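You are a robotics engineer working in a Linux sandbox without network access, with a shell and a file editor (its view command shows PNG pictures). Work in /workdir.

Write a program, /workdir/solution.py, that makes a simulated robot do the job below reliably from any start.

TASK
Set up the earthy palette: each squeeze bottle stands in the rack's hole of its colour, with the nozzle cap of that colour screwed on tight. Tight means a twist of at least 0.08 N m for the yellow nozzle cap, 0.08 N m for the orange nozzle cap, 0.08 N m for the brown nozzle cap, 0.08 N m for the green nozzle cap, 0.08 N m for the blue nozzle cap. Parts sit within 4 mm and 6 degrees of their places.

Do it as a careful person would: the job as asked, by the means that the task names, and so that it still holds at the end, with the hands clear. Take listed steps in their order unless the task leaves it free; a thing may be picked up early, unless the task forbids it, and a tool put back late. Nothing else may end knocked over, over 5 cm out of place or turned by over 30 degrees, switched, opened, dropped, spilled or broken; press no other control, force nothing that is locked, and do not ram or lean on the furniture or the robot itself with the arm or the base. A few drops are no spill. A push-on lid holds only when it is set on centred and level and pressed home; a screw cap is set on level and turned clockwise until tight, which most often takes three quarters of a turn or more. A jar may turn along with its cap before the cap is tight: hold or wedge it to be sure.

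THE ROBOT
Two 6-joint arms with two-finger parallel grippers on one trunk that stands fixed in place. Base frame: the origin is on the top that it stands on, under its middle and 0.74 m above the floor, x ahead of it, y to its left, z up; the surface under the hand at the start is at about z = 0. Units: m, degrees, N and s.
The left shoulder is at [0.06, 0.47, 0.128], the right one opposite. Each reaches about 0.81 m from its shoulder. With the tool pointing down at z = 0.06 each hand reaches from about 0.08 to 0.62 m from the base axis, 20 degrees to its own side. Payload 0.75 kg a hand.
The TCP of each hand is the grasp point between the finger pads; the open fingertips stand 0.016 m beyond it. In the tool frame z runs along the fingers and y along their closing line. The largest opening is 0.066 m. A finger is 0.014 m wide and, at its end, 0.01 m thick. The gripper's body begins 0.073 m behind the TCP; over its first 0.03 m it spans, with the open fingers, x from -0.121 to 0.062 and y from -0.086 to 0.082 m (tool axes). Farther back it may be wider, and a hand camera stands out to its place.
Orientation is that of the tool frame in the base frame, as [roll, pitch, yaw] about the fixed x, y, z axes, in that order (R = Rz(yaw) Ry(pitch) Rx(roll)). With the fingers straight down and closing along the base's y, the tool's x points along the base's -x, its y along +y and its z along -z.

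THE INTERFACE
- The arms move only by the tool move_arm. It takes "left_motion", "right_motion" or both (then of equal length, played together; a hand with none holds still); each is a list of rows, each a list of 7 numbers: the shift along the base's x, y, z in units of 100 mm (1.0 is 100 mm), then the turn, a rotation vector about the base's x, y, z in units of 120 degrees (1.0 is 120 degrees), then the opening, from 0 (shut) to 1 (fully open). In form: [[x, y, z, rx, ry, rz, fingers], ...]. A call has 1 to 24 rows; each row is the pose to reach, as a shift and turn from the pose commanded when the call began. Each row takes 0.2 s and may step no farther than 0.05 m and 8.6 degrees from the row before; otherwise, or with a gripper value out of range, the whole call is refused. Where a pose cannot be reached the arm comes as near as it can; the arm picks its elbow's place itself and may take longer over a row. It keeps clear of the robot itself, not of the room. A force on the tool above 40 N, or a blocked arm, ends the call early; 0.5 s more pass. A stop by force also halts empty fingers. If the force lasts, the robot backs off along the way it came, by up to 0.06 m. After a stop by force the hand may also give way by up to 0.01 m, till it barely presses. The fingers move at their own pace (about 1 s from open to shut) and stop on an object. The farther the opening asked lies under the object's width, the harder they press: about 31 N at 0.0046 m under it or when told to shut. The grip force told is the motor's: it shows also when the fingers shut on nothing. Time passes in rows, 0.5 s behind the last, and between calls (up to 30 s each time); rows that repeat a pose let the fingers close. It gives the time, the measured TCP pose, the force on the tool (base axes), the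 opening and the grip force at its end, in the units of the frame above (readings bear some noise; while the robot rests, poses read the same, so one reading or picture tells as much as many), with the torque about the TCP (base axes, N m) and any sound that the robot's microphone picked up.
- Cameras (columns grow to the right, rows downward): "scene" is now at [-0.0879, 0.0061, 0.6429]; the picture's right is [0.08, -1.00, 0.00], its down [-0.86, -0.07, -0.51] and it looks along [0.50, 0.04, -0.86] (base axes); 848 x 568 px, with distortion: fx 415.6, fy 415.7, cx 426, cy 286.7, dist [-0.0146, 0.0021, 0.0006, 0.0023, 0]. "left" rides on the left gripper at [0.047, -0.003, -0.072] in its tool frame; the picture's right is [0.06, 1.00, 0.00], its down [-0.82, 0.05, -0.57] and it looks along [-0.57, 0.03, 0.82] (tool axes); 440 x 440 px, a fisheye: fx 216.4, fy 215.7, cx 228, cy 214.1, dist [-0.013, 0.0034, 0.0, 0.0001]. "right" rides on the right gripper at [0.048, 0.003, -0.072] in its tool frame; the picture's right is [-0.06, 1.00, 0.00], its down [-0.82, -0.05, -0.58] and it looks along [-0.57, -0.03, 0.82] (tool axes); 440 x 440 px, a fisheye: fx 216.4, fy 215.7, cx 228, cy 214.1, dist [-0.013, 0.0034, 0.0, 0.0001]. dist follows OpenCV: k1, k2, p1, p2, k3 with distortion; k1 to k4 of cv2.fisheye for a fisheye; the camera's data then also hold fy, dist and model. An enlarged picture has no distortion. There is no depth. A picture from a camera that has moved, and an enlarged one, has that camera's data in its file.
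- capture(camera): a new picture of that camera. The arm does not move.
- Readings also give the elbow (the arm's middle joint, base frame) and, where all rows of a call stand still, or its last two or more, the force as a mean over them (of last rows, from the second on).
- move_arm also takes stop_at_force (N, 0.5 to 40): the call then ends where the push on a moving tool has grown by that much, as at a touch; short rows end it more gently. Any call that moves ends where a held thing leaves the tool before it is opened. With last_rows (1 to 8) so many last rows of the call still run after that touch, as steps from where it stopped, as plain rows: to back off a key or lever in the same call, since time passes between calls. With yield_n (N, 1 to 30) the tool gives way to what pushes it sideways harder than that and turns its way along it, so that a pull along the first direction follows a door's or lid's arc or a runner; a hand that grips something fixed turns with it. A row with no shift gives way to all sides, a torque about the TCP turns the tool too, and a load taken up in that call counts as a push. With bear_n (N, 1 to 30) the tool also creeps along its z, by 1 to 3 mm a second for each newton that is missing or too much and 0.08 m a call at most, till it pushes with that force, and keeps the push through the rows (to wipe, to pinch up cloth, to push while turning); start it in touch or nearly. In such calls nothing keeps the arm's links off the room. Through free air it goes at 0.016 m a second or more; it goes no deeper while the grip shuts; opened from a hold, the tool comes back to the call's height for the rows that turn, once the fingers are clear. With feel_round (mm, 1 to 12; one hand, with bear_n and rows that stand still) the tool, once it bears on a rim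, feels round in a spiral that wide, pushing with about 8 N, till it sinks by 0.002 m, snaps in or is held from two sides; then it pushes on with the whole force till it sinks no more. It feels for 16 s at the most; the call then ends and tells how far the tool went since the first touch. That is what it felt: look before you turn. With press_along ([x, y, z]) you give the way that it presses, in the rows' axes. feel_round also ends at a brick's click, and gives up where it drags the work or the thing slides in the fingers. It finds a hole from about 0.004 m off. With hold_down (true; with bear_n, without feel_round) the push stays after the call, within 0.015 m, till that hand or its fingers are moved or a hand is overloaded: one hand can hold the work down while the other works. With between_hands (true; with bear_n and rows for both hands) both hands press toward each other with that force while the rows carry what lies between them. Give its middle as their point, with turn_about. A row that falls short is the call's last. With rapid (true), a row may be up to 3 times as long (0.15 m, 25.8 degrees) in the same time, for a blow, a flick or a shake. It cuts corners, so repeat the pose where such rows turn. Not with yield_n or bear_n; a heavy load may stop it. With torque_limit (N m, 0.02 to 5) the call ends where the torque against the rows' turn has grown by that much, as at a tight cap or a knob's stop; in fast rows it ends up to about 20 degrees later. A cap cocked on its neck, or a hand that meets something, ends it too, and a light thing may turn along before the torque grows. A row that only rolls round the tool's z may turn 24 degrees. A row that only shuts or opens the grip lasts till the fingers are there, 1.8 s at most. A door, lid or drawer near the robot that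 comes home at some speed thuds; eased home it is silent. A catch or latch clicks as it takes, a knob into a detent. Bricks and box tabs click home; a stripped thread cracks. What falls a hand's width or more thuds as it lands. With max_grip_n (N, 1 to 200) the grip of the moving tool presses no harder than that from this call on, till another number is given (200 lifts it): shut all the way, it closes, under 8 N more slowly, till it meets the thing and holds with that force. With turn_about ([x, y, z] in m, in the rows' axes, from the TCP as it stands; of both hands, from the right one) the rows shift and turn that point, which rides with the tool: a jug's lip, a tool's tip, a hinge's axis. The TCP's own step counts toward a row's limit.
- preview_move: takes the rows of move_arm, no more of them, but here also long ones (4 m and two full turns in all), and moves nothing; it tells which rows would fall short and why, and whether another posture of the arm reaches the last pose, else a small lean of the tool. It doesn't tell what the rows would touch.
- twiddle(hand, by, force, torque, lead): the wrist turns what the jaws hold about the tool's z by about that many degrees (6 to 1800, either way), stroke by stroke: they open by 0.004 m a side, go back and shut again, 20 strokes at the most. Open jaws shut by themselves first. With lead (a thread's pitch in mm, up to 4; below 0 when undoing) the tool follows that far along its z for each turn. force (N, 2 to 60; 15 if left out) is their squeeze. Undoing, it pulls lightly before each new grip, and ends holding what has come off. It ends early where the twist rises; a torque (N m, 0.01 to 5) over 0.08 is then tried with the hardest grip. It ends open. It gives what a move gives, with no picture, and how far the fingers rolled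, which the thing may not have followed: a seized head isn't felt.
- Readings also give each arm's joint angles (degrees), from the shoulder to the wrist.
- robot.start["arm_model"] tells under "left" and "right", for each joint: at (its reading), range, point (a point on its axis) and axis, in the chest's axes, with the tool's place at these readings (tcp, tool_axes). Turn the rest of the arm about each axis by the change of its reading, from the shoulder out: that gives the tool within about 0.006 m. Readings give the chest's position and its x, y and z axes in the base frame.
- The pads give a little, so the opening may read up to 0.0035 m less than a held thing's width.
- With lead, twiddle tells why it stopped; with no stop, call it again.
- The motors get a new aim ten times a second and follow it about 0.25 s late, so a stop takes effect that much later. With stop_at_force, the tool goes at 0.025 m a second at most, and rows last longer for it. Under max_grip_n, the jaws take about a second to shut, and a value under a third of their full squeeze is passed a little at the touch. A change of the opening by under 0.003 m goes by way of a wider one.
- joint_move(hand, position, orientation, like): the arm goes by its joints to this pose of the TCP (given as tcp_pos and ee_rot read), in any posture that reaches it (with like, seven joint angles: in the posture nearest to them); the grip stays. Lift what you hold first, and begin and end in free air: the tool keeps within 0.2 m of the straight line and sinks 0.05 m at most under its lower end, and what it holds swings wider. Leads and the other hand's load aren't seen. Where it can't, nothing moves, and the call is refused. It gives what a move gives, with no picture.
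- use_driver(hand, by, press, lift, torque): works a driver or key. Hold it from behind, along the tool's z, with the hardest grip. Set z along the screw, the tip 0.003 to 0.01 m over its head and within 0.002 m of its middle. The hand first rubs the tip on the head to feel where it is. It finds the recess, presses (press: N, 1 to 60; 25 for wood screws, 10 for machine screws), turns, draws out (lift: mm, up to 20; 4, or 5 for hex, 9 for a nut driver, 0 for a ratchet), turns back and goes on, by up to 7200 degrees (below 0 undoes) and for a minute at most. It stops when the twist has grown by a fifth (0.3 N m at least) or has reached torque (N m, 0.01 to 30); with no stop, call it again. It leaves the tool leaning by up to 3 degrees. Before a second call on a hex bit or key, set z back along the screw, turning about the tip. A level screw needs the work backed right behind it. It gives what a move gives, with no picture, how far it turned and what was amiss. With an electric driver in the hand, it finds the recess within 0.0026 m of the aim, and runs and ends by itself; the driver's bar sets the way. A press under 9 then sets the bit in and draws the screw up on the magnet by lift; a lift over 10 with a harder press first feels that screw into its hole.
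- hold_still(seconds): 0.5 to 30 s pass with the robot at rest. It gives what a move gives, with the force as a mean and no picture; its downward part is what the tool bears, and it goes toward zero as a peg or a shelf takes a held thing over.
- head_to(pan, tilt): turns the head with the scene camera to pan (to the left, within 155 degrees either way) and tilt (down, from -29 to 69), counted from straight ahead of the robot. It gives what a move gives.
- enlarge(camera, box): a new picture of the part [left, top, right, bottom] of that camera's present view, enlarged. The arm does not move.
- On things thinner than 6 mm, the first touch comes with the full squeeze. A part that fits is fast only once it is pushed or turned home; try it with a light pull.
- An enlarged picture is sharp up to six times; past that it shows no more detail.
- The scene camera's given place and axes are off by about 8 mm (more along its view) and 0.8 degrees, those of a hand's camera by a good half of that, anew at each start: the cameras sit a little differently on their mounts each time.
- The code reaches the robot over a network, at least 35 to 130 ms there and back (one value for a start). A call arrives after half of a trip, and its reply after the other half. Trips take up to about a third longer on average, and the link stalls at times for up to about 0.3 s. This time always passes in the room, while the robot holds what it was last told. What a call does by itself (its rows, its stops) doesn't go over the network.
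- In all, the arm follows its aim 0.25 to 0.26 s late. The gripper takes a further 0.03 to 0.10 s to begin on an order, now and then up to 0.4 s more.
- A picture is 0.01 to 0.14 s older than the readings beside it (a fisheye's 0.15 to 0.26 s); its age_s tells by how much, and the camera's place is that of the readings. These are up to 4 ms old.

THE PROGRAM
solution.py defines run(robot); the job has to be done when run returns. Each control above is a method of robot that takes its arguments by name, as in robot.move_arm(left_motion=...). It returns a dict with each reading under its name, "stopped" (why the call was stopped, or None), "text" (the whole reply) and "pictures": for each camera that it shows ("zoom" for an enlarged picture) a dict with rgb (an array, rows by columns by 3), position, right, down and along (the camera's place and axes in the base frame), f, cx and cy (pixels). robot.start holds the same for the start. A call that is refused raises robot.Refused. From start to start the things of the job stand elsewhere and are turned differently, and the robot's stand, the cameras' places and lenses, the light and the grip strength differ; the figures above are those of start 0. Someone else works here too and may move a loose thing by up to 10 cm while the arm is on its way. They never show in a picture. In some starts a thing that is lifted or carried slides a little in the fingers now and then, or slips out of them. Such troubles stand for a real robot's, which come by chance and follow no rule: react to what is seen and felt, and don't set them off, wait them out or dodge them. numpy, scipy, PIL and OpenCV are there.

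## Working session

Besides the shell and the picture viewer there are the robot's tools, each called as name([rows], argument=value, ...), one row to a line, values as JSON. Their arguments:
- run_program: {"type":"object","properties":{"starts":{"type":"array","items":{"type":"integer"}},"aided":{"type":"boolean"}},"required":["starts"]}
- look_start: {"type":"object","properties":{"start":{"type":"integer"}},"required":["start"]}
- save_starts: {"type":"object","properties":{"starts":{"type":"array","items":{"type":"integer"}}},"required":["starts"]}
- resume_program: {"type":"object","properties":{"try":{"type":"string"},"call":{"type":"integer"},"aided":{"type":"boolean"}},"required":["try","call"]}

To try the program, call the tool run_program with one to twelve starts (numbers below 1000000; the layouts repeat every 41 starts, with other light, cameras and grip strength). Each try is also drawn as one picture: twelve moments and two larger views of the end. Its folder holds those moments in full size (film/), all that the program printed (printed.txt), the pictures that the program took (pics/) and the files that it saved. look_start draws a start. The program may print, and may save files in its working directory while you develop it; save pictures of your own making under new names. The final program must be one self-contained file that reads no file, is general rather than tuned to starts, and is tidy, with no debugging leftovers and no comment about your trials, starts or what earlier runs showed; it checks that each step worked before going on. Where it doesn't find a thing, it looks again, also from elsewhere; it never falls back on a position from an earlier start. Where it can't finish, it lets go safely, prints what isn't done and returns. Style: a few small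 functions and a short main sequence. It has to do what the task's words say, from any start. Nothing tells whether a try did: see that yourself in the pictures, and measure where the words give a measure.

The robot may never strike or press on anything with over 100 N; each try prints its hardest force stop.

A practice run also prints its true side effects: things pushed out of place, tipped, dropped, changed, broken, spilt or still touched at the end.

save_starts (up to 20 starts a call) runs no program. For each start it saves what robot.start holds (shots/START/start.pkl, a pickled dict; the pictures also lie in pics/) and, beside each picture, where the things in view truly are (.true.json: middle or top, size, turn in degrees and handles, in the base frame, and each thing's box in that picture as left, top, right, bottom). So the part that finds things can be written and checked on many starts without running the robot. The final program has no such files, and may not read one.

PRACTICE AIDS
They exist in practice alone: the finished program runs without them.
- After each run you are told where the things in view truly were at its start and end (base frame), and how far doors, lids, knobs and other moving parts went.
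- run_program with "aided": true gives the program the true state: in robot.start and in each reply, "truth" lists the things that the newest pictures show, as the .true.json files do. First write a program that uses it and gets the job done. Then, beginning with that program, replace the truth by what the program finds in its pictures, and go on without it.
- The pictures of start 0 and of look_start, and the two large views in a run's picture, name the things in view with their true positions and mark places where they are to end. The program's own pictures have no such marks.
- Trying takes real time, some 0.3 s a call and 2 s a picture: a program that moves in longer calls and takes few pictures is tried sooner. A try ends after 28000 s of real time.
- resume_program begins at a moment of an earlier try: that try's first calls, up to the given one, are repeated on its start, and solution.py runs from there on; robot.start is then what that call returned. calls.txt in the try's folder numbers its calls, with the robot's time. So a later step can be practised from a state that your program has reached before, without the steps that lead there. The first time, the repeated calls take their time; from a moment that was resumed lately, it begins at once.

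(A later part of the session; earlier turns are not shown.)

```bash
cd /workdir/dev; cat p4.py p5.py
```

```text
# ---------------------------------------------------------------- cameras and arms

class Camera:
    """A camera whose true pose differs from the given one by errors that calibration finds."""

    def __init__(self, robot, name):
        self.robot, self.name, self.grey = robot, name, np.ones(3)
        self.errors = np.zeros(len(self.DOUBT))

    def develop(self, picture):
        view = View(picture, self.grey)
        view.pose = self.true_pose(view)
        return view

    def look(self):
        """A picture taken at rest."""
        time.sleep(0.3)
        self.view = self.develop(self.robot.capture(camera=self.name)["pictures"][self.name])
        return self.view


class Head(Camera):
    DOUBT = np.array([0.008, 0.008, 0.012, 0.8, 0.8, 0.8])

    def __init__(self, robot):
        super().__init__(robot, "scene")
        self.pans = cycle((0, 8, -8))

    def aim_anew(self):
        self.robot.head_to(pan=next(self.pans), tilt=60)

    def true_pose(self, view):
        pivot = shift(*place(view.given))
        return pivot @ nudge(self.errors) @ inv(pivot) @ view.given

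    def close_up(self, point, radius=0.1):
        """An enlarged picture of what lies round a point of the last one."""
        view = self.view
        half = view.size * np.clip(radius * view.focal[1] / norm(point - place(view.pose)) / view.size[1], 1 / 12, 0.4)
        centre = np.clip(view.project(point[None])[0], half, view.size - half)
        box = np.r_[centre - half, centre + half].astype(int).tolist()
        return self.develop(self.robot.enlarge(camera=self.name, box=box)["pictures"]["zoom"])


ROW_LIMITS = np.array([0.05, 8.6])
WIDEST = 0.066
STIFFNESS = np.array([4.6, 4.0])  # of shoulder and elbow, N m for each degree
BREAKAWAY = 1.0  # the lead that the shoulder takes up before it pushes


def parked(side):
    return joints_for(side, hand_pose(np.array([0.38, 0.42 * SIDES[side], 0.26]), -9 * SIDES[side]))


def spaced(points, lengths, steps):
    """Points along a polyline at the given distances from its start."""
    distances = np.r_[0, np.cumsum(lengths + 1e-9)]
    return np.stack([np.interp(steps, distances, column) for column in points.T], -1)


def filled(route, pitch):
    """A route of joint angles with steps of no more than a pitch."""
    lengths = np.abs(np.diff(route, axis=0)).max(1)
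    return spaced(route, lengths, np.linspace(0, lengths.sum(), int(lengths.sum() / pitch) + 8))


class Arm(Camera):
    """One arm with its camera: what is commanded, where it truly is, and what it holds."""

    DOUBT = np.repeat([2, 2, 0.004, 0.5], 3)  # the joints' zeros, then the camera's mount

    def __init__(self, robot, side):
        super().__init__(robot, side)
        self.side, self.opening, self.held, self.hold = side, WIDEST, None, None
        self.note(robot.start)
        self.lens = inv(self.tool) @ View(robot.start["pictures"][side]).pose
        self.anchor()

    def note(self, reply):
        tool = shift(*reply[self.side + "_tcp_pos"])
        tool[:3, :3] = Rotation.from_euler("xyz", reply[self.side + "_ee_rot"], degrees=True).as_matrix()
        self.reading, self.width = joints_for(self.side, tool), reply[self.side + "_grip_width"]
        self.twist, self.push = np.dot(reply[self.side + "_ft_torque"], -tool[:3, 2]), reply[self.side + "_contact_force"][2]

    @property
    def joints(self):
        return self.reading + self.errors[:6]

    @property
    def tool(self):
        return tool_at(self.side, self.joints)

    def develop(self, picture):
        view = View(picture, self.grey)
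        view.reading = self.reading
        view.in_front = view.blockers = moved_balls(self.tool, hand_balls(self.width)[FINGERS])
        view.pose = self.true_pose(view)
        return view

    def true_pose(self, view):
        tool, read = tool_at(self.side, view.reading + self.errors[:6]), tool_at(self.side, view.reading)
        return tool @ nudge(self.errors[6:]) @ inv(read) @ view.given

    def anchor(self):
        """Command the parking pose absolutely, so that later relative commands are known exactly."""
        self.command = parked(self.side) - self.errors[:6]
        tool = tool_at(self.side, self.command)
        angles = Rotation.from_matrix(tool[:3, :3]).as_euler("xyz", degrees=True)
        self.note(self.robot.joint_move(hand=self.side, position=place(tool).tolist(), orientation=angles.tolist()))
        self.sag = self.command - self.reading

    def motion(self, commands):
        """Joint commands as the robot takes them, one to a row."""
        steps = step_between(tool_at(self.side, self.command), tool_at(self.side, commands))
        rows = np.c_[steps * np.repeat([10, 1 / 120], 3), np.full(len(commands), self.opening / WIDEST)]
        return {self.side + "_motion": rows.tolist()}

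    def send(self, commands):
        for part in np.array_split(commands, -(-len(commands) // 24)):
            reply = self.robot.move_arm(**self.motion(part))
            self.note(reply)
            self.command = part[-1]
            if reply["stopped"] or "out of reach" in reply["text"]:
                self.command = self.reading + (0 if reply["stopped"] else self.sag)
                raise Setback(f"the {self.side} arm was stopped: {reply['stopped'] or 'out of reach'}")

    def admits(self, joints):
        """Whether the robot, which keeps clear of itself, lets the arm go straight to a posture."""
        command = joints - self.errors[:6] + self.sag + friction(self.side, joints) * np.sign(joints - self.joints)
        return "short" not in self.robot.preview_move(**self.motion(command[None]))["text"]

    def follow(self, waypoints, speed, learning):
        """Move through true joint angles at a share of the top speed, leading each joint by its sag and friction.

        What is missed at the end is put down to sag by the share `learning`, which must be 0 in contact.
        """
        route = filled(np.vstack([self.joints, waypoints]), 0.5) - self.errors[:6]
        lag, commands = self.command - self.reading - self.sag, [self.command]
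        for previous, joints in zip(route, route[1:]):
            most = friction(self.side, joints)
            lag = np.clip(np.clip(lag, -most, most) + (joints - previous) / 0.15 * most, -most, most)
            commands.append(joints + self.sag + lag)
        self.glide(np.array(commands), speed)
        self.sag += learning * np.clip(route[-1] - self.reading, -1.5, 1.5)

    def glide(self, commands, speed):
        """Play a path of joint commands at an even pace, easing into its end."""
        tools = tool_at(self.side, commands)
        lengths = (norm(step_between(tools[:-1], tools[1:]).reshape(-1, 2, 3), axis=-1) / ROW_LIMITS).max(1)
        paces = np.cumsum([1] * int(lengths.sum() / speed + 0.7) + [0.4])
        self.send(spaced(commands, lengths, lengths.sum() * paces / paces[-1]))

    def line(self, tool, speed=0.35, learning=0.5):
        """Move the tool straight to a pose, as far as the arm's reach lets it."""
        start = self.tool
        step = step_between(start, tool)
        tools = [shift(*place(start)) @ nudge(step * part) @ shift(*-place(start)) @ start for part in np.linspace(0.2, 1, 5)]
        route = joints_for(self.side, within_reach(self.side, np.array(tools)))
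        if not np.all(np.abs(np.diff(np.vstack([self.joints, route]), axis=0)) < 40):
            raise Setback(f"the {self.side} arm cannot move straight to its goal")
        self.follow(route, speed, learning)

    def settle(self, tool, tolerance):
        """Move the tool to a pose in free air and correct it until it is near enough or bears on something."""
        for slack in (0, 0, 0.0004, 0.0008, 0.0015, 0.003):
            self.line(tool)
            miss = norm(place(tool) - place(self.tool))
            if miss < tolerance + slack or self.push > 20:
                break
        if miss > tolerance + 0.003:
            raise Setback(f"something is in the way of the {self.side} hand")

    def spin(self, angle):
        """Turn the wrist's twist joint alone."""
        self.send(self.command + np.outer(np.linspace(0, angle, int(abs(angle) / 22) + 2)[1:], np.eye(6)[5]))

    def press(self, force):
        """Bear straight down on what the tool rests on, loading shoulder and elbow so that it does not push sideways."""
        _, fore, tool = links(self.side, self.joints)
        levers = norm((place(tool) - [shoulder_of(self.side), place(fore)])[:, :2], axis=1)
        command = self.reading + self.sag
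        command[1:3] += force * levers / STIFFNESS + [BREAKAWAY * (force > 0), 0]
        self.glide(np.array([self.command, command]), 0.3)

    def grip(self, opening):
        self.opening = opening
        self.send(self.command[None])


# ---------------------------------------------------------------- the workplace

THINGS = [Thing(colour, shape) for shape in (BOTTLE, CAP) for colour in COLOURS]
THREAD, FULL_THREAD = 0.006, 720  # how far a cap screws down, and over what angle
MAST_BALLS = np.array([(0, 0, 0, 0.055)] + [(-0.2 * z, 0, z, 0.04) for z in np.arange(0.04, 0.6, 0.04)])
BASE_RINGS = ((0.066, -0.07, 0.042), (0.085, -0.128, 0.018))  # radius, height over the shoulder, size of the balls
BASE_BALLS = np.array([(0, 0, 0, 0.045)]
                      + [(*point[:3], size) for radius, z, size in BASE_RINGS for point in circle(radius, z=z, count=12)])


def slab(top, size):
    """A box, as the pose of its middle and its half size, from the pose of its top face."""
    return top @ shift(z=-size[2] / 2), np.divide(size, 2)


def corners(box):
    return carry(box[0], np.transpose(grid(*np.outer(box[1], (-1, 1)))))


def box_gap(box, points):
    """Distance of points from a box; negative inside."""
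    beyond = np.abs(carry(inv(box[0]), points)) - box[1]
    return norm(np.maximum(beyond, 0), axis=-1) + np.minimum(beyond.max(-1), 0)


class Cell:
    """The robot and what it knows of its workplace."""

    def __init__(self, robot):
        self.head, self.arms = Head(robot), [Arm(robot, side) for side in SIDES]
        self.rack = self.holes = self.board = self.leaflet = None
        self.table = None  # its least and greatest x and y
        self.loose, self.placed, self.tight = {}, set(), set()
        self.stops = {thing: [] for thing in THINGS}  # where each has been put down on its way
        self.sweeps, self.mishaps = 0, np.zeros((0, 6))  # postures in which something went wrong

    def goal(self, thing):
        height = 0 if thing.shape is BOTTLE else BOTTLE.length - CAP.overlap - THREAD * (thing in self.tight)
        return self.rack @ shift(self.holes[thing.colour], HOLE_Y, height - BOTTLE.overlap)

    def things(self):
        return self.loose | {thing: self.goal(thing) for thing in self.placed}

    def held(self):
        return [arm.held for arm in self.arms if arm.held]

    def missing(self):
        return [thing for thing in THINGS if thing not in (*self.loose, *self.placed, *self.held())]

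    def undone(self):
        return [thing for thing in THINGS if thing not in (self.tight if thing.shape is CAP else self.placed)]

    def forget(self, thing):
        self.loose.pop(thing, None)
        self.placed.discard(thing)
        self.tight.discard(thing)

    def board_gap(self, points):
        """Distance from the board's edge as seen from above; negative over the board."""
        return box_gap((self.board, BOARD / 2 + UP), points)

    def over_rack(self, point):
        return box_gap((self.rack, RACK / 2 + UP), point[None])[0] < 0

    def floor_at(self, points):
        return BOARD[2] * (self.board_gap(points) < 0)

    def robot_balls(self, without=None):
        balls = [MAST_BALLS] + [moved_balls(shift(*shoulder_of(side)), BASE_BALLS) for side in SIDES]
        balls += [arm_balls(arm.side, arm.joints, hand_balls(arm.width)) for arm in self.arms if arm is not without]
        return np.vstack(balls)

    def thing_balls(self, without=None, ahead=False):
        """All things but one; ahead adds the bottles where they are going to stand."""
        things = [*self.things().items(), *((thing, self.goal(thing)) for thing in THINGS if ahead and thing.shape is BOTTLE)]
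        balls = [moved_balls(pose, thing_balls(thing.shape)) for thing, pose in things if thing != without]
        return np.vstack(balls + [np.zeros((0, 4))])

    def boxes(self):
        """Rack, leaflet and walls; as long as no thing has been found, also all the space where one may be."""
        (_, right), (back, _) = self.table
        boxes = [slab(self.rack, RACK), slab(self.leaflet @ shift(y=LEAFLET[1] / 2, z=0.005), (*(LEAFLET + 0.02), 0.06)),
                 slab(shift(back + 0.5, 0, 2), (1, 4, 4)), slab(shift(0, right - 0.5, 2), (4, 1, 4))]
        return boxes if self.things() else boxes + [slab(shift(0.4, 0, 0.13), (0.8, 1.2, 0.13))]


def find_rack(view, guess, reach, yaws, spread):
    """The best fit of the rack near a guess; its row of holes also matches when shifted by one."""
    start = search_plane(view, RACK_OUTLINE, guess, reach, yaws)
    starts = start @ shift(HOLES_X[np.abs(HOLES_X) < reach])
    return best_of(fit_outline(view, RACK_OUTLINE, pose, spread, (6, 4, 2, 1.5)) for pose in starts)


def tone_of(view, plane, size):
    """The colour in which a picture shows most of a rectangle."""
    x, y = grid(*np.linspace(-0.47, 0.47, 40) * np.array(size)[:2, None])
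    points = carry(plane, np.c_[x, y, 0 * x])
    return np.median(sample(view.rgb, view.project(points[view.sees(points)])[None])[0], 0)


def read_labels(cell, view):
    """The place of each colour's hole along the rack."""
    tones = np.array([tone_of(view, cell.rack @ shift(x, LABEL_Y), LABEL - 0.006) for x in HOLES_X])
    return dict(zip(COLOURS, HOLES_X[linear_sum_assignment(tint_gaps(tones, cell.head.grey)[:len(COLOURS)])[1]]))


def find_furniture(cell):
    """Find the grey board, the leaflet behind it and the edges of the table."""
    view = cell.head.look()
    board = search_plane(view, BOARD_OUTLINE, shift(0.3, 0, BOARD[2]) @ turn(Z, -90), 0.15, range(-8, 9))
    cell.board = fit_outline(view, BOARD_OUTLINE, board, FLAT, (3, 2)).pose
    cell.head.grey = view.grey = tone_of(view, cell.board, BOARD)
    plane = cell.board @ shift(y=BOARD[1] / 2 + 0.025, z=-BOARD[2]) @ turn(X, 90 - LEAFLET_LEAN)
    leaflet = search_plane(view, LEAFLET_OUTLINE, plane, 0.17, range(-2, 3))
    ray = place(leaflet) - place(view.pose)
    cell.leaflet = shift(*(-ray * leaflet[2, 3] / ray[2])) @ leaflet
    back, middle, _ = place(search_plane(view, TABLE_OUTLINE, shift(0.68) @ turn(Z, -90), 0.11, range(-1, 2), 0.005))
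    cell.table = np.array([[back - TABLE[1], middle - TABLE[0] / 2], [back - 0.025, middle + TABLE[0] / 2]])


# ---------------------------------------------------------------- calibration

def adjust(cell, sightings):
    """Fit the errors of cameras and joints, and the rack's place, to all sightings of it; gives their misfits."""
    cameras, rack = [cell.head, *cell.arms], cell.rack
    doubts = [camera.DOUBT for camera in cameras] + [FLAT]

    def misses(values):
        *errors, step = np.split(values * np.concatenate(doubts), np.cumsum([len(doubt) for doubt in doubts[:-1]]))
        for camera, error in zip(cameras, errors):
            camera.errors = error
        cell.rack = rack @ nudge(step)
        gaps = np.array([inv(fit.pose) @ view.pose @ inv(camera.true_pose(view)) for camera, view, fit in sightings])
        gaps = np.array([fit.weight for _, _, fit in sightings]) @ step_between(np.eye(4), gaps @ cell.rack)[..., None]
        return np.r_[gaps.ravel() / 3, values]

    start = np.concatenate([camera.errors / camera.DOUBT for camera in cameras] + [np.zeros(6)])
    return norm(misses(least_squares(misses, start, max_nfev=8).x)[:-len(start)].reshape(-1, 6), axis=1)


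def viewpoints(cell, arm, count):
    """Postures from which the hand's camera looks down on the rack: the best first, then as unlike as can be."""
    x, y, z, yaw, tilt = grid(*np.linspace(-0.2, 0.2, 5) * [[1], [1]], (0.13, 0.18), np.arange(0, 360, 30), (-30, 0, 30))
    tools = hand_pose(place(cell.rack) + np.c_[x, y, z], yaw, tilt)
    seen, joints = carry(inv(tools @ arm.lens), corners(slab(cell.rack, RACK))), joints_for(arm.side, tools)
    merit = unit(seen)[..., 2].mean(1) + unit(place(tools @ arm.lens) - place(cell.rack))[:, 2] / 2
    usable = allowed(joints)
    usable[usable] = clearance(cell, arm, joints[usable], hand_balls(WIDEST)) > 0.015
    joints = joints[usable][np.argsort(-merit[usable])[:50]]
    spots, chosen = joints * [1, 1, 1, 0.7, 0.7, 0.3], [0]
    while len(chosen) < count:
        chosen.append(cdist(spots, spots[chosen]).min(1).argmax())
    return joints[chosen]


def sight(cell, sightings, camera, view, *guesses):
    """Add a picture of the rack to the calibration, if it agrees with those before."""
    fit = best_of(fit_outline(view, RACK_OUTLINE, guess, FREE, (10, 6, 4, 2, 1.5)) for guess in guesses)
    if fit.share > 0.6 and adjust(cell, sightings + [(camera, view, fit)]).max() < 6:
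        sightings.append((camera, view, fit))
        return True
    if not sightings:
        raise Setback("the rack is not to be seen")
    adjust(cell, sightings)
    return False


def calibrate_hand(cell, sightings, arm):
    """Take the hand's camera round the rack."""
    tones = []
    for joints in viewpoints(cell, arm, 10):
        travel(cell, arm, joints)
        view = arm.look()
        if sight(cell, sightings, arm, view, cell.rack, find_rack(view, cell.rack, 0.04, range(-12, 13, 2), FREE).pose):
            tones.append(tone_of(view, cell.board, BOARD))
        if len(tones) == 6:
            break
    park(cell, arm)
    if len(tones) < 4:
        raise Setback(f"the {arm.side} hand's pictures of the rack do not agree")
    arm.grey = np.median(tones, 0)


def calibrate(cell):
    """Learn how cameras and joints truly sit, from pictures of the rack."""
    for camera in (cell.head, *cell.arms):
        camera.errors = 0 * camera.DOUBT
    cell.head.aim_anew()
    rack = find_rack(cell.head.look(), shift(0.3, 0, BOARD[2] + RACK[2]), 0.3, np.arange(0, 360, 2.5), FREE).pose
    cell.rack, sightings = shift(*place(rack)[:2], BOARD[2] + RACK[2]) @ turn(Z, heading(rack[:3, 0])), []
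    close_up = cell.head.close_up(place(rack), 0.19)
    sight(cell, sightings, cell.head, close_up, rack)
    find_furniture(cell)
    for arm in cell.arms:
        calibrate_hand(cell, sightings, arm)
    find_furniture(cell)
    close_up.pose = cell.head.true_pose(close_up)
    cell.holes = read_labels(cell, close_up)
```

```bash
cd /workdir/dev; cat p6.py p7.py
```

```text
# ---------------------------------------------------------------- finding the things

def erase_known(cell, view, without=None):
    """Blank out the colours of what is known to be there."""
    mast = np.vstack([circle(0.06)[:, :3], circle(0.04, -0.04, z=0.3)[:, :3]])
    rack = carry(cell.rack @ shift(z=np.array([0, -RACK[2]])), rectangle(*RACK[:2] + 0.003)[:, :3]).reshape(-1, 3)
    for points in (rack, carry(cell.leaflet, LEAFLET_OUTLINE[:, :3]), mast):
        view.erase(points)
    for thing, pose in cell.things().items():
        if thing != without:
            rims = [circle(radius + 0.003, z=height)[:, :3] for height, radius in thing.shape.profile]
            view.erase(carry(pose, np.vstack(rims)))


def grounded(cell, shape, pose, eye):
    """The pose moved along the line of sight until the thing rests on the board, or else on the table."""
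    rise = middle_of(shape, resting(shape, np.zeros(3), 0, tilt_of(pose)))[2]
    on_board = slid_to_height(shape, pose, eye, BOARD[2] + rise)
    return on_board if cell.floor_at(middle_of(shape, on_board)) else slid_to_height(shape, pose, eye, rise)


def likely_rests(cell, view, thing, point, reach):
    """The ways to rest near a point that suit a picture's colours best, each with its merit as a share of the best."""
    shape, eye, last_yaw = thing.shape, place(view.pose), heading(cell.loose.get(thing, np.eye(4))[:3, 2])
    yaws, leans = (np.r_[0, values] for values in grid(last_yaw + np.arange(0, 360, 10), shape.rests[1:]))
    poses = shift(*point) @ turn(Z, yaws) @ turn(Y, leans) @ shift(z=-shape.length / 2)
    matches = match_colour(view, thing, np.array([grounded(cell, shape, pose, eye) for pose in poses]), reach)
    (most, _, favourite), kinds = matches[0], set()
    for rank, (merit, cover, pose) in enumerate(matches):
        kind = round(tilt_of(pose)), pose[:3, 2] @ favourite[:3, 2] > 0
        if (rank < 2 or kind not in kinds) and cover > 0.1 and merit > 0.6 * most:
            yield grounded(cell, shape, pose, eye), merit / most
        kinds.add(kind)


def locate(cell, view, thing, point, reach):
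    """The pose in which a loose thing rests near a point, or None if the picture does not show it there."""
    shape = thing.shape
    erase_known(cell, view, thing)
    view.block(cell.thing_balls(thing))
    fits = [(fit_thing(view, thing, pose, (0.004, 0.004, 0.002, 1.5, 1.5, 10)), merit)
            for pose, merit in likely_rests(cell, view, thing, point, reach)]
    fit, _ = max(fits, key=lambda pair: pair[0].share + pair[1] / 2, default=(None, 0))
    if fit is None or cell.over_rack(middle_of(shape, fit.pose)):
        return None
    if fit.share < max(0.42, fit_in_place(cell, view, thing).share):
        return None
    lean = tilt_of(fit.pose) * (tilt_of(fit.pose) > 20)
    yaw = heading(fit.pose[:3, 2]) * (lean > 0)
    return shift(*middle_of(shape, fit.pose)) @ turn(Z, yaw) @ turn(Y, lean) @ shift(z=-shape.length / 2)


def still_there(view, thing, pose):
    """Whether a picture shows a thing's colour just where it is thought to be."""
    _, cover, match = match_colour(view, thing, pose[None], 0.015)[0]
    return cover > 0.25 and norm(place(match) - place(pose)) < 0.006


def patches(cell, view, thing):
    """Points over the table behind which a picture shows most of a thing's colour."""
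    plane, window = shift(0.3, 0, 0.03), round(thing.shape.radius / 0.0015)
    flat = cv2.blur(flatten(view, view.shows(COLOURS.index(thing.colour)), plane, 0.75, 0.003), (window, window))
    y, x = 0.003 * (np.indices(flat.shape) - len(flat) // 2)
    points = carry(plane, np.dstack([x, y, 0 * x]))
    flat *= ((points[..., :2] > cell.table[0]) & (points[..., :2] < cell.table[1])).all(-1)
    for _ in range(3):
        _, peak, _, spot = cv2.minMaxLoc(flat)
        if peak > 0.2:
            yield points[spot[::-1]]
        cv2.circle(flat, spot, 2 * window, 0, -1)


def search(cell, camera, thing):
    """Look for a thing lying or standing loose in a camera's last picture."""
    erase_known(cell, camera.view, thing)
    for point in patches(cell, camera.view, thing):
        view = camera.close_up(point) if camera is cell.head else camera.view
        pose = locate(cell, view, thing, point, 0.7 * thing.shape.length)
        if pose is not None:
            cell.loose[thing] = pose
            return


def fit_in_place(cell, view, thing):
    """How a bottle in its hole, or a cap on its bottle, fits a picture; the share is 0 without its colour there."""
    view.block(cell.thing_balls(thing))
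    fit = fit_thing(view, thing, cell.goal(thing), (0.002, 0.002, 0.002, 1, 1, 1))
    there = fit.share and norm(place(fit.pose) - place(cell.goal(thing))) < 0.007
    return fit if there and match_colour(view, thing, fit.pose[None], 0.002)[0][1] > 0.1 else fit._replace(share=0.0)


def track_rack(cell, view):
    """Follow the rack if it has been shifted."""
    view.block(cell.thing_balls())
    fit = fit_outline(view, RACK_OUTLINE, cell.rack, FLAT, (4, 2, 1.5))
    if fit.share < 0.5:
        fit = best_of([fit, find_rack(view, cell.rack, 0.13, np.arange(-45, 46, 2.5), FLAT)])
    if fit.share > 0.35:
        cell.rack = fit.pose


def seen_in_place(cell, thing):
    return fit_in_place(cell, cell.head.close_up(place(cell.goal(thing))), thing).share > 0.45


def survey(cell):
    """With the arms parked, check on the loose things, or on the finished palette, and look for all that are amiss."""
    view = cell.head.look()
    view.in_front = cell.robot_balls()
    track_rack(cell, view)
    for cap in [cap for cap in cell.tight if not cell.undone() and not seen_in_place(cell, cap)]:
        cell.forget(cap)
        cell.forget(Thing(cap.colour, BOTTLE))
    doubted = [thing for thing, pose in cell.loose.items() if not still_there(view, thing, pose)]
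    for thing in doubted + cell.missing():
        search(cell, cell.head, thing)
    for thing in cell.missing():
        if seen_in_place(cell, thing):
            cell.placed.add(thing)


def sweep(cell):
    """Look for missing things with the hands' cameras, from above the whole table."""
    for arm in cell.arms:
        for x, y, yaw in ((0.4, 0.32, 0), (0.4, 0.14, -45), (0.22, 0.14, -45), (0.22, 0.14, -150), (0.4, 0.32, 130)):
            joints = joints_for(arm.side, hand_pose(np.array([x, y * SIDES[arm.side], 0.24]), yaw * SIDES[arm.side]))
            if cell.missing() and allowed(joints) and clearance(cell, arm, joints[None], hand_balls(WIDEST))[0] > 0.02:
                travel(cell, arm, joints)
                arm.look()
                for thing in cell.missing():
                    search(cell, arm, thing)
        park(cell, arm)


# ---------------------------------------------------------------- planning

HOVER = 0.07
ANGLES = np.arange(-150, 151, 10)  # between the fingers and the axis of what they hold
Grasps = namedtuple("Grasps", "cost tool opening")  # arrays over arms and ANGLES
Move = namedtuple("Move", "cost thing arm grasp release target final")


def clearance(cell, arm, joints, hand, things=None):
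    """For each posture, the least gap to all else.

    Everything but the fingers counts as 12 mm thicker. Heights over table and board are known so well
    that they count fourfold.
    """
    balls = arm_balls(arm.side, joints, hand)
    upper, first = len(UPPER_BALLS), len(UPPER_BALLS) + len(FORE_BALLS)
    centres, radii = balls[..., :3], balls[..., 3] + 0.012 * (np.arange(balls.shape[1]) < first + FINGERS.start)
    others = np.vstack([cell.robot_balls(arm), cell.thing_balls() if things is None else things])
    gaps = np.array([(cdist(row, others[:, :3]) - others[:, 3]).min(1) for row in centres])
    gaps = np.min([gaps] + [box_gap(box, centres) for box in cell.boxes()], 0)
    own = norm(centres[:, first:, None] - centres[:, None, :upper], axis=-1) - radii[:, None, :upper]
    gaps[:, first:] = np.minimum(gaps[:, first:], own.min(-1))
    height = 4 * (centres[..., 2] - radii)
    return np.min([gaps - radii, height, np.maximum(height - 4 * BOARD[2], cell.board_gap(centres) - radii)], 0).min(1)


def gap_at(cell, arm, tool, things=None):
    """The clearance of the hand, as open as it is, at one pose; far below zero if that is out of reach."""
    joints = joints_for(arm.side, tool)
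    return clearance(cell, arm, joints[None], hand_balls(arm.width), things)[0] if np.isfinite(joints).all() else -1.0


def hand_and_load(arm):
    hand = hand_balls(max(arm.width, arm.opening))
    return np.vstack([hand, moved_balls(arm.hold, thing_balls(arm.held.shape))]) if arm.held else hand


def detours(side, joints):
    """A posture, and others with the tool raised and drawn in or pushed out."""
    tool = tool_at(side, joints)
    lift, out = grid((0.03, 0.08, 0.14), (0, -0.07, 0.07, 0.14))
    offsets = np.outer(lift, UP) + np.outer(out, turn(Z, joints[0])[:3, 0])
    others = np.clip(joints_for(side, within_reach(side, shift(*offsets.T) @ tool)), *LIMITS)
    return np.vstack([joints, others[np.abs(others - joints).max(1) < 70]])


def find_route(cell, arm, start, goal, hand):
    """The shortest way between postures that keeps well clear, else the clearest; None if all of them touch."""
    routes = [np.array([start, one, two, goal]) for one in detours(arm.side, start) for two in detours(arm.side, goal)]
    routes.sort(key=lambda route: norm(np.diff(route, axis=0)[:, :3], axis=1).sum())
    best, least = None, -0.02
    for route in routes:
        path = filled(route, 2.5)
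        gaps = clearance(cell, arm, path, hand)
        gone = np.r_[0, np.cumsum(norm(np.diff(place(tool_at(arm.side, path)), axis=0), axis=1))]
        spare = (gaps - np.minimum(np.minimum(gaps[0] + 0.1 * gone, gaps[-1] + 0.1 * (gone[-1] - gone)), 0.025)).min()
        if spare > least and gaps.min() > min(gaps[0], gaps[-1], 0.005) - 0.003:
            best, least = route, spare
        if least > -0.002:
            break
    return best


def travel(cell, arm, goal):
    route = find_route(cell, arm, arm.joints, goal, hand_and_load(arm)) if np.isfinite(goal).all() else None
    if route is None:
        raise Setback(f"there is no free way for the {arm.side} arm")
    arm.follow(route[1:], 0.7, 1.0)


def park(cell, arm):
    if np.abs(arm.joints - parked(arm.side)).max() > 6:
        travel(cell, arm, parked(arm.side))


def strain(joints):
    """A cost for postures near the ends of the joints' ranges, above all for a stretched elbow."""
    stretch = np.maximum(52 - joints[..., 2], 0) / 6
    return (((joints - LIMITS.mean(0)) / (LIMITS[1] - LIMITS.mean(0))) ** 4).sum(-1) + stretch ** 2


def rate_grasps(cell, thing, pose, angles=ANGLES, pitch=12, ahead=False):
    """For each arm and angle, the best way to have a thing between the fingers at a pose and to come from above."""
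    shape = thing.shape
    things = np.vstack([cell.thing_balls(thing, ahead), moved_balls(pose, thing_balls(shape))])
    size = (len(cell.arms), len(ANGLES))
    grasps = Grasps(np.full(size, np.inf), np.zeros(size + (4, 4)), np.zeros(size))
    angle, spin = grid(angles, np.arange(0, 360, pitch))
    tools = pose @ hand_pose(shape.pinch * UP, spin, angle)
    tilts, slopes = 180 - tilt_of(tools), np.abs(tools[:, 2, 1])
    for index, arm in enumerate(cell.arms):
        joints = joints_for(arm.side, within_reach(arm.side, above(tools, HOVER * np.linspace(0, 1, 3)[:, None])))
        usable = allowed(joints).all(0) & allowed(joints_for(arm.side, above(tools, shape.overlap + 0.005)))
        usable &= (slopes < 0.45) & (tilts < 65)
        for opening in (2 * shape.radius + 0.024, 2 * shape.radius + 0.01) if usable.any() else ():
            gaps = clearance(cell, arm, joints[:, usable].reshape(-1, 6), hand_balls(opening), things).reshape(3, -1).min(0)
            costs = 1 + (np.maximum(0.011 - gaps, 0) / 0.004) ** 2 + (tilts[usable] / 45) ** 2 + 3 * slopes[usable]
            costs += strain(joints[:, usable]).max(0) + 3 * (cdist(joints[1, usable], cell.mishaps, "chebyshev") < 14).sum(1)
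            for which, gap, cost in zip(np.flatnonzero(usable), gaps, costs):
                slot = index, np.searchsorted(ANGLES, angle[which])
                if gap > -0.003 and cost < grasps.cost[slot]:
                    grasps.cost[slot], grasps.tool[slot], grasps.opening[slot] = cost, tools[which], opening
            usable[usable] = gaps < 0.005
            if not usable.any():
                break
    return grasps


def tipping_back(grasps):
    """The grasps for setting down a cap, which may lean by 20 degrees: it drops back on to its foot."""
    steps = np.arange(3)[:, None]
    sources = np.arange(len(ANGLES)) - np.sign(ANGLES) * np.minimum(steps, np.abs(ANGLES) // 10)
    costs = grasps.cost[:, sources] + 1.5 * steps
    chosen = np.arange(len(costs))[:, None], sources[costs.argmin(1), np.arange(len(ANGLES))]
    return Grasps(costs.min(1), grasps.tool[chosen], grasps.opening[chosen])


def free_spots(cell, thing, room):
    """Level places, well spread, with some room round them."""
    x, y = grid(np.arange(0.1, 0.52, 0.015), np.arange(-0.42, 0.43, 0.015))
    points = np.c_[x, y, 0 * x + 0.035]
    balls = np.vstack([cell.robot_balls(), cell.thing_balls(thing)])
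    gaps = np.min([(cdist(points, balls[:, :3]) - balls[:, 3]).min(1)] + [box_gap(box, points) for box in cell.boxes()], 0)
    usable = (gaps > room + 0.025) & (np.abs(cell.board_gap(points)) > room + 0.008)
    points[:, 2] = cell.floor_at(points)
    spots = []
    for point in points[usable][np.argsort(0.2 * np.abs(y[usable]) - np.minimum(gaps[usable], room + 0.05))]:
        if all(norm(point - spot) > 0.045 + 0.2 * abs(point[1]) for spot in spots):
            spots.append(point)
    return spots


def stops_for(cell, thing, stages):
    """A thing's place, then the poses in which it may be put down to be gripped anew on a way with so many stops.

    With one stop it is stood up. With two it may also be laid down turned round, with three even so that it may tip over.
    """
    shape, stops = thing.shape, [cell.goal(thing)]
    if stages > 0:
        stops += [resting(shape, spot, 0, 0) for spot in free_spots(cell, thing, shape.radius)]
    if stages > 1:
        leans, pitch = (shape.rests[-1:], 45) if stages == 2 else (shape.rests[1:], 30)
        stops += [resting(shape, spot, yaw, lean) for spot in free_spots(cell, thing, shape.length / 2)
                  for yaw in range(0, 360, pitch) for lean in leans]
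    return stops


def plan_move(cell, thing, stages):
    """The first move of the cheapest way to bring a thing to its place by way of so many stops; None if there is none.

    A stop at which it may tip over costs more, and so does one that it has had before.
    """
    shape, stops, holder = thing.shape, stops_for(cell, thing, stages), [arm for arm in cell.arms if arm.held == thing]
    takes = [rate_grasps(cell, thing, stops[0], ANGLES if shape is BOTTLE else [0])]
    takes += [rate_grasps(cell, thing, stop, pitch=30, ahead=shape is CAP) for stop in stops[1:]]
    leaves = [tipping_back(take) if shape is CAP and stop is not stops[0] and tilt_of(stop) < 1 else take
              for stop, take in zip(stops, takes)]
    take, leave = (np.array([grasps.cost for grasps in part]) for part in (takes, leaves))
    leave[(tilt_of(np.array(stops)) > 1) & (tilt_of(np.array(stops)) < shape.rests[-1] - 1)] += 6
    for earlier in cell.stops[thing]:
        leave[np.abs(stops - earlier).max((1, 2)) < 0.02] += 4
    remaining = np.r_[0, np.full(len(stops) - 1, np.inf)]
    for _ in range(stages):
        remaining[1:] = (take[1:] + (leave + remaining[:, None, None]).min(0)).min((1, 2))
    if holder or shape is CAP and Thing(thing.colour, BOTTLE) not in cell.placed:
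        remaining = np.r_[np.inf, np.minimum(remaining[1:], 100)]
    first = holding(cell, holder[0]) if holder else rate_grasps(cell, thing, cell.loose[thing])
    totals = first.cost + leave + remaining[:, None, None]
    stop, *slot = np.unravel_index(totals.argmin(), totals.shape)
    grasp, release = (Grasps(*(part[tuple(slot)] for part in grasps)) for grasps in (first, leaves[stop]))
    move = Move(totals.min(), thing, cell.arms[slot[0]], grasp, release, stops[stop], stop == 0)
    return move if np.isfinite(move.cost) else None


def holding(cell, arm):
    """The grasp that an arm already has, as the only one there is."""
    cost = np.full((len(cell.arms), len(ANGLES)), np.inf)
    angle = np.degrees(np.arctan2(arm.hold[0, 2], -arm.hold[2, 2]))
    cost[cell.arms.index(arm), np.abs(ANGLES - angle).argmin()] = 0
    return Grasps(cost, cost, cost)


def hemmed_in(cell, cap):
    """Whether a loose cap would be hard to get at, and harder than now, with all bottles in the rack."""
    later = rate_grasps(cell, cap, cell.loose[cap], ahead=True).cost.min()
    return later > 8 and later > rate_grasps(cell, cap, cell.loose[cap]).cost.min() + 3


def next_move(cell, things):
    """An easy move that brings one of the things nearer to its place, with as few stops as will do; or None."""
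    direct = [move for thing in things if (move := plan_move(cell, thing, 0)) and move.cost < 9]
    if direct:
        return min(direct, key=lambda move: move.cost)
    for stages, good_enough in ((1, 24), (2, 27), (3, np.inf)):
        for thing in things:
            move = plan_move(cell, thing, stages)
            if move and move.cost < good_enough:
                return move
    return None
```

```bash
cd /workdir/dev; cat p8.py p9.py
```

```text
# ---------------------------------------------------------------- handling

def hover_over(cell, arm, tool):
    """Go to above a tool pose and take a picture from there."""
    travel(cell, arm, joints_for(arm.side, within_reach(arm.side, above(tool, HOVER))))
    return arm.look()


def descend(arm, tool, height, tolerance):
    """Come straight down to some height over a tool pose, correcting on the way."""
    arm.settle(above(tool, HOVER - 0.01), 0.003)
    arm.settle(above(tool, height + 0.018), 0.003)
    arm.settle(above(tool, height), tolerance)


def rise(arm):
    arm.line(above(arm.tool, HOVER), learning=0.0)


def clamp(arm, thing):
    """Shut the fingers, and check that the thing is between them."""
    arm.grip(0)
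    if abs(arm.width - 2 * thing.shape.radius + 0.001) > 0.003:
        raise Setback(f"the fingers did not close on the {thing.colour} {thing.shape.name}")


def admitted(cell, arm, thing, tool):
    """The grasp, or one like it that the robot admits: rolled round the thing, slid along it, shallower or tighter."""
    pose = cell.loose[thing]
    roll, slide, back = grid((0, -6, 6, -12, 12, -18, 18), np.array([0, -0.11, 0.11]) * thing.shape.length, (0, 0.003))
    tools = pose @ shift(z=slide) @ turn(Z, roll) @ inv(pose) @ tool @ shift(z=-back)
    for opening in (arm.opening, 2 * thing.shape.radius + 0.006):
        if opening != arm.opening:
            arm.grip(opening)
        for tool, joints in zip(tools, joints_for(arm.side, above(tools, -0.002))):
            if np.isfinite(joints).all() and gap_at(cell, arm, tool, cell.thing_balls(thing)) > -0.006 and arm.admits(joints):
                return tool
    raise Setback(f"there is no room to grip the {thing.colour} {thing.shape.name}")


def pick(cell, move):
    """Look at a loose thing from close by, grip it and lift it."""
    arm, thing, expected = move.arm, move.thing, cell.loose[move.thing]
    arm.opening = move.grasp.opening
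    view = hover_over(cell, arm, move.grasp.tool)
    pose = locate(cell, view, thing, middle_of(thing.shape, expected), 0.025)
    if pose is None and not still_there(view, thing, expected):
        cell.forget(thing)
        search(cell, arm, thing)
        raise Setback(f"the {thing.colour} {thing.shape.name} is no longer there")
    cell.loose[thing] = pose = expected if pose is None else pose
    change = step_between(expected, pose)
    if norm(change[:3]) > 0.015 or norm(change[3:]) > 15:
        raise Setback(f"the {thing.colour} {thing.shape.name} lies otherwise than expected")
    tool = admitted(cell, arm, thing, pose @ inv(expected) @ move.grasp.tool)
    descend(arm, tool, 0, 0.0015)
    clamp(arm, thing)
    cell.forget(thing)
    arm.held, arm.hold = thing, inv(tool) @ pose
    rise(arm)
    check_hold(arm, arm.look())


def slipped(arm):
    return arm.held is not None and arm.width < 2 * arm.held.shape.radius - 0.005


def check_hold(arm, view):
    """Measure how the held thing sits between the fingers, where it may have slid or swung; False if that is not seen."""
    thing, tool = arm.held, arm.tool
    if slipped(arm):
        raise Setback(f"the {thing.colour} {thing.shape.name} has slipped")
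    slide, swing = grid((0, -0.006, 0.006, 0.013, 0.02), (0, -6, 6, -12, 12, -20, 20, -30, 30))
    swings = tool @ shift(z=PINCH + slide) @ turn(Y, swing) @ shift(z=-PINCH) @ arm.hold
    slides = shift(z=np.array([0, -0.004, 0.004, -0.008])) @ tool @ arm.hold
    guesses = [*slides, match_colour(view, thing, swings, 0.012)[0][2]]
    fits = [fit_thing(view, thing, pose, (0.004, 0.001, 0.004, 1, 5, 1), tool) for pose in guesses]
    fit = fits[np.argmax([fit.share + bonus for fit, bonus in zip(fits, (0.07, 0.03, 0.03, 0, 0.02))])]
    if fit.share > 0.3:
        arm.hold = inv(tool) @ fit.pose
    view.in_front = np.vstack([view.in_front, moved_balls(tool @ arm.hold, thing_balls(thing.shape))])
    return fit.share > 0.3


def aligned(cell, arm, target, planned):
    """The tool pose nearest to a planned one that brings the held thing to a target."""
    axis = np.cross((planned @ arm.hold)[:3, 2], target[:3, 2])
    tool = nudge(np.r_[0, 0, 0, unit(axis) * np.degrees(np.arcsin(norm(axis)))]) @ planned
    tool = shift(*(place(target) - place(tool @ arm.hold))) @ tool
    if gap_at(cell, arm, tool) < -0.006:
        raise Setback(f"the {arm.held.colour} {arm.held.shape.name} cannot be put down as it is held")
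    return tool


def let_go(arm, opening):
    arm.grip(opening)
    arm.held = None
    rise(arm)


def set_down(cell, move):
    """Put the held thing down on a free spot."""
    arm, thing, tool = move.arm, move.thing, move.release.tool
    check_hold(arm, hover_over(cell, arm, tool))
    if thing.shape is BOTTLE:
        tool = aligned(cell, arm, move.target, tool)
    middle, lean = middle_of(thing.shape, tool @ arm.hold), tilt_of(tool @ arm.hold)
    spot = middle_of(thing.shape, move.target) * [1, 1, 0] + UP * cell.floor_at(place(move.target))
    tool = shift(*(middle_of(thing.shape, resting(thing.shape, spot, 0, lean)) - middle)) @ tool
    descend(arm, tool, 0.008, 0.002)
    arm.line(shift(z=-0.001) @ tool, 0.15, 0.0)
    cell.loose[thing] = move.target
    cell.stops[thing].append(move.target)
    let_go(arm, move.release.opening)


def sink(arm, tool, target):
    """Lower a part from just over its place, each step only if the one before met no resistance; True if it went in."""
    overlap = arm.held.shape.overlap
    for depth in (min(overlap / 2, 0.01), overlap, overlap + 0.001):
        arm.line(shift(z=overlap - depth) @ tool, 0.2, 0.0)
        trailing = place(arm.tool)[2] - place(tool)[2] - (overlap - depth)
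        if trailing > 0.0015 + overlap / 6 + depth / 20:
            check_hold(arm, arm.look())
            return place(arm.tool @ arm.hold)[2] - place(target)[2] < 0.4 * overlap
    return True


def check_rack(cell, view, thing, target):
    """Check that a thing's place in the rack is still where it was planned for."""
    track_rack(cell, view)
    if norm(place(cell.goal(thing)) - place(target)) > 0.012:
        raise Setback("the rack has been moved")


def neck_of(cell, view, thing):
    """Where a cap sits when it is slipped over its bottle's neck, as a picture shows that."""
    bottle = Thing(thing.colour, BOTTLE)
    view.block(cell.thing_balls(bottle))
    fit = fit_thing(view, bottle, cell.goal(bottle), (0.0015, 0.0015, 0.0003, 1.5, 1.5, 1))
    if fit.share < 0.35 and not still_there(view, bottle, cell.goal(bottle)):
        cell.forget(bottle)
        raise Setback(f"the {thing.colour} bottle is not seen in its hole")
    return shift(*place(fit.pose @ shift(z=BOTTLE.length - CAP.overlap)))


def fit_in(cell, move):
    """Put the held bottle into its hole, or slip the held cap over its bottle's neck."""
    arm, thing, shape = move.arm, move.thing, move.thing.shape
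    for attempt in range(4):
        view = hover_over(cell, arm, move.release.tool @ shift(-0.012))
        if not check_hold(arm, view):
            raise Setback(f"the {thing.colour} {shape.name} does not sit well in the fingers")
        check_rack(cell, view, thing, move.target)
        target = cell.goal(thing) if shape is BOTTLE else neck_of(cell, view, thing)
        arm.settle(shift(z=HOVER - 0.01) @ aligned(cell, arm, target, move.release.tool), 0.003)
        for x, y in [(0, 0), *circle(0.002 if shape is BOTTLE else 0.001, count=3)[:, :2] * (-1) ** attempt]:
            tool = shift(x, y) @ aligned(cell, arm, target, move.release.tool)
            arm.settle(shift(z=shape.overlap + 0.005) @ tool, 0.001)
            if sink(arm, tool, target):
                cell.placed.add(thing)
                return let_go(arm, move.release.opening)
            arm.line(shift(z=shape.overlap + 0.018) @ tool, learning=0.0)
    raise Setback(f"the {thing.colour} {shape.name} did not go into its place")


# ---------------------------------------------------------------- screwing on

CAP_OPENING, TIGHT = 0.042, 0.14  # the twist that is aimed at leaves a margin for the wrist's own friction


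def plan_strokes(cell, cap):
    """The arm that can best turn a cap, its tool pose at the start of a stroke and the length of a stroke."""
    options, twists = [], np.arange(-160, 161, 10)
    for arm in cell.arms:
        joints = np.tile(joints_for(arm.side, hand_pose(place(cell.goal(cap)) + CAP.pinch * UP, 0)), (len(twists), 1))
        joints[:, 5] = twists
        if allowed(joints[0]):
            free = clearance(cell, arm, joints, hand_balls(CAP_OPENING), cell.thing_balls(cap)) > 0.003
            for run in np.split(np.arange(len(twists)), np.flatnonzero(np.diff(free)) + 1):
                if free[run[0]] and len(run) > 3:
                    room, tool = np.ptp(twists[run]), tool_at(arm.side, joints[run[0]])
                    options.append((room - 30 * strain(joints[len(twists) // 2]), arm, tool, room))
    if not options:
        raise Setback(f"no hand has room to turn the {cap.colour} cap")
    return max(options, key=lambda option: option[0])[1:]


def stroke(arm, turned, room, force):
    """Turn a cap clockwise while bearing on it; gives how far it has turned in all, and whether it is tight."""
    start, twists = arm.joints, [0, 0, 0]
    try:
        arm.press(force)
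        while room > 0 and np.mean(twists[-3:]) < TIGHT:
            angle = min(room, max(FULL_THREAD - 20 - turned, 20))
            arm.spin(angle)
            turned, room = turned + angle, room - angle
            twists.append(arm.twist)
    except Setback:
        arm.follow(np.r_[start[:5], arm.joints[5]], 0.2, 0.0)  # the arm may have backed off with the bottle
        raise
    arm.press(0)
    return turned, np.mean(twists[-3:]) >= TIGHT


def tighten(cell, cap):
    """Screw a cap down; bearing on it keeps the bottle from turning along until the twist is well over what is asked."""
    (arm, tool, room), target = plan_strokes(cell, cap), cell.goal(cap)
    arm.opening = CAP_OPENING
    view = hover_over(cell, arm, tool)
    check_rack(cell, view, cap, target)
    seen = fit_in_place(cell, view, cap)
    tool = shift(*(place(seen.pose if seen.share > 0.35 else cell.goal(cap)) - place(target))[:2]) @ tool
    descend(arm, tool, 0, 0.001)
    cell.forget(cap)
    clamp(arm, cap)
    cell.placed.add(cap)
    turned = 0
    while turned < 2.5 * FULL_THREAD:
        turned, tight = stroke(arm, turned, room, np.interp(turned / FULL_THREAD, (0.5, 0.85, 1.3, 2), (15, 20, 24, 27)))
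        if tight:
            cell.tight.add(cap)
            return let_go(arm, CAP_OPENING)
        arm.grip(CAP_OPENING)
        arm.spin(-room)
        arm.settle(shift(z=-THREAD * min(turned / FULL_THREAD, 1)) @ tool, 0.001)
        clamp(arm, cap)
    raise Setback(f"the {cap.colour} cap did not get tight")


# ---------------------------------------------------------------- the job

def recover(cell):
    """After a setback: put down what hangs by its thin end, open a hand that holds nothing, and park both arms."""
    for arm in cell.arms:
        if slipped(arm):
            arm.grip(0)
            if arm.width > 0.003:
                arm.hold = arm.hold @ shift(z=arm.held.shape.pinch - arm.held.shape.length + 0.007)
                put_away(cell, arm)
            arm.held = None
        if np.abs(arm.joints - parked(arm.side)).max() > 6:
            cell.mishaps = np.vstack([cell.mishaps, arm.joints])
            if not arm.held and arm.opening == 0:
                arm.grip(min(arm.width + 0.015, WIDEST))
            if place(arm.tool)[2] < 0.2:
                rise(arm)
            park(cell, arm)
    for arm in cell.arms:
        arm.anchor()


def take_stock(cell):
    """Park the arms and bring what is known of the things up to date."""
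    if cell.holes is None:
        calibrate(cell)
    for arm in cell.arms:
        park(cell, arm)
    survey(cell)
    if cell.missing() and not cell.held() and cell.sweeps < 3:
        cell.sweeps += 1
        sweep(cell)


def choose_move(cell):
    """Bottles go before caps, but for caps that the bottles would hem in."""
    if cell.held():
        return next_move(cell, cell.held())
    bottles, caps = ([thing for thing in cell.loose if thing.shape is shape] for shape in (BOTTLE, CAP))
    return (next_move(cell, [cap for cap in caps if bottles and hemmed_in(cell, cap)]) or next_move(cell, bottles)
            or next_move(cell, [cap for cap in caps if Thing(cap.colour, BOTTLE) in cell.placed]))


def next_step(cell):
    """Do the next thing that the job needs; False if there is nothing more that can be done."""
    slack = [thing for thing in THINGS if thing.shape is CAP and thing in cell.placed - cell.tight]
    if slack and not cell.held():
        tighten(cell, slack[0])
        return True
    move = choose_move(cell)
    if move is None:
        return False
    if not cell.held():
        pick(cell, move)
    (fit_in if move.final else set_down)(cell, move)
    return True


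def put_away(cell, arm):
    """Lower what a hand is left holding until it touches what lies below, and let go."""
    if arm.held:
        tools = shift(z=-np.arange(0, 0.5, 0.002)) @ arm.tool
        load = moved_balls(tools @ arm.hold, thing_balls(arm.held.shape))
        gaps = np.minimum(load[..., 2] - cell.floor_at(load[..., :3]), box_gap(slab(cell.rack, RACK), load[..., :3]))
        with suppress(Setback):
            arm.line(tools[(gaps < load[..., 3]).any(1).argmax()], 0.15, 0.0)
        with suppress(Setback):
            let_go(arm, min(arm.width + 0.015, WIDEST))


def run(robot):
    cell, patience, upset = Cell(robot), 30, False
    for _ in range(100):
        try:
            if upset:
                recover(cell)
            upset = False
            take_stock(cell)
            if not cell.undone() or patience <= 0:
                break
            if not next_step(cell):
                patience, cell.sweeps = patience - 10, 0
        except Exception as setback:  # whatever went wrong, the hands are cleared and the scene is looked at anew
            print("Setback:", setback)
            patience, upset = patience - 1, True
    for arm in cell.arms:
        put_away(cell, arm)
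    undone = ", ".join(f"{thing.colour} {thing.shape.name}" for thing in cell.undone())
    print("Not done: " + undone if undone else "Done.")
```

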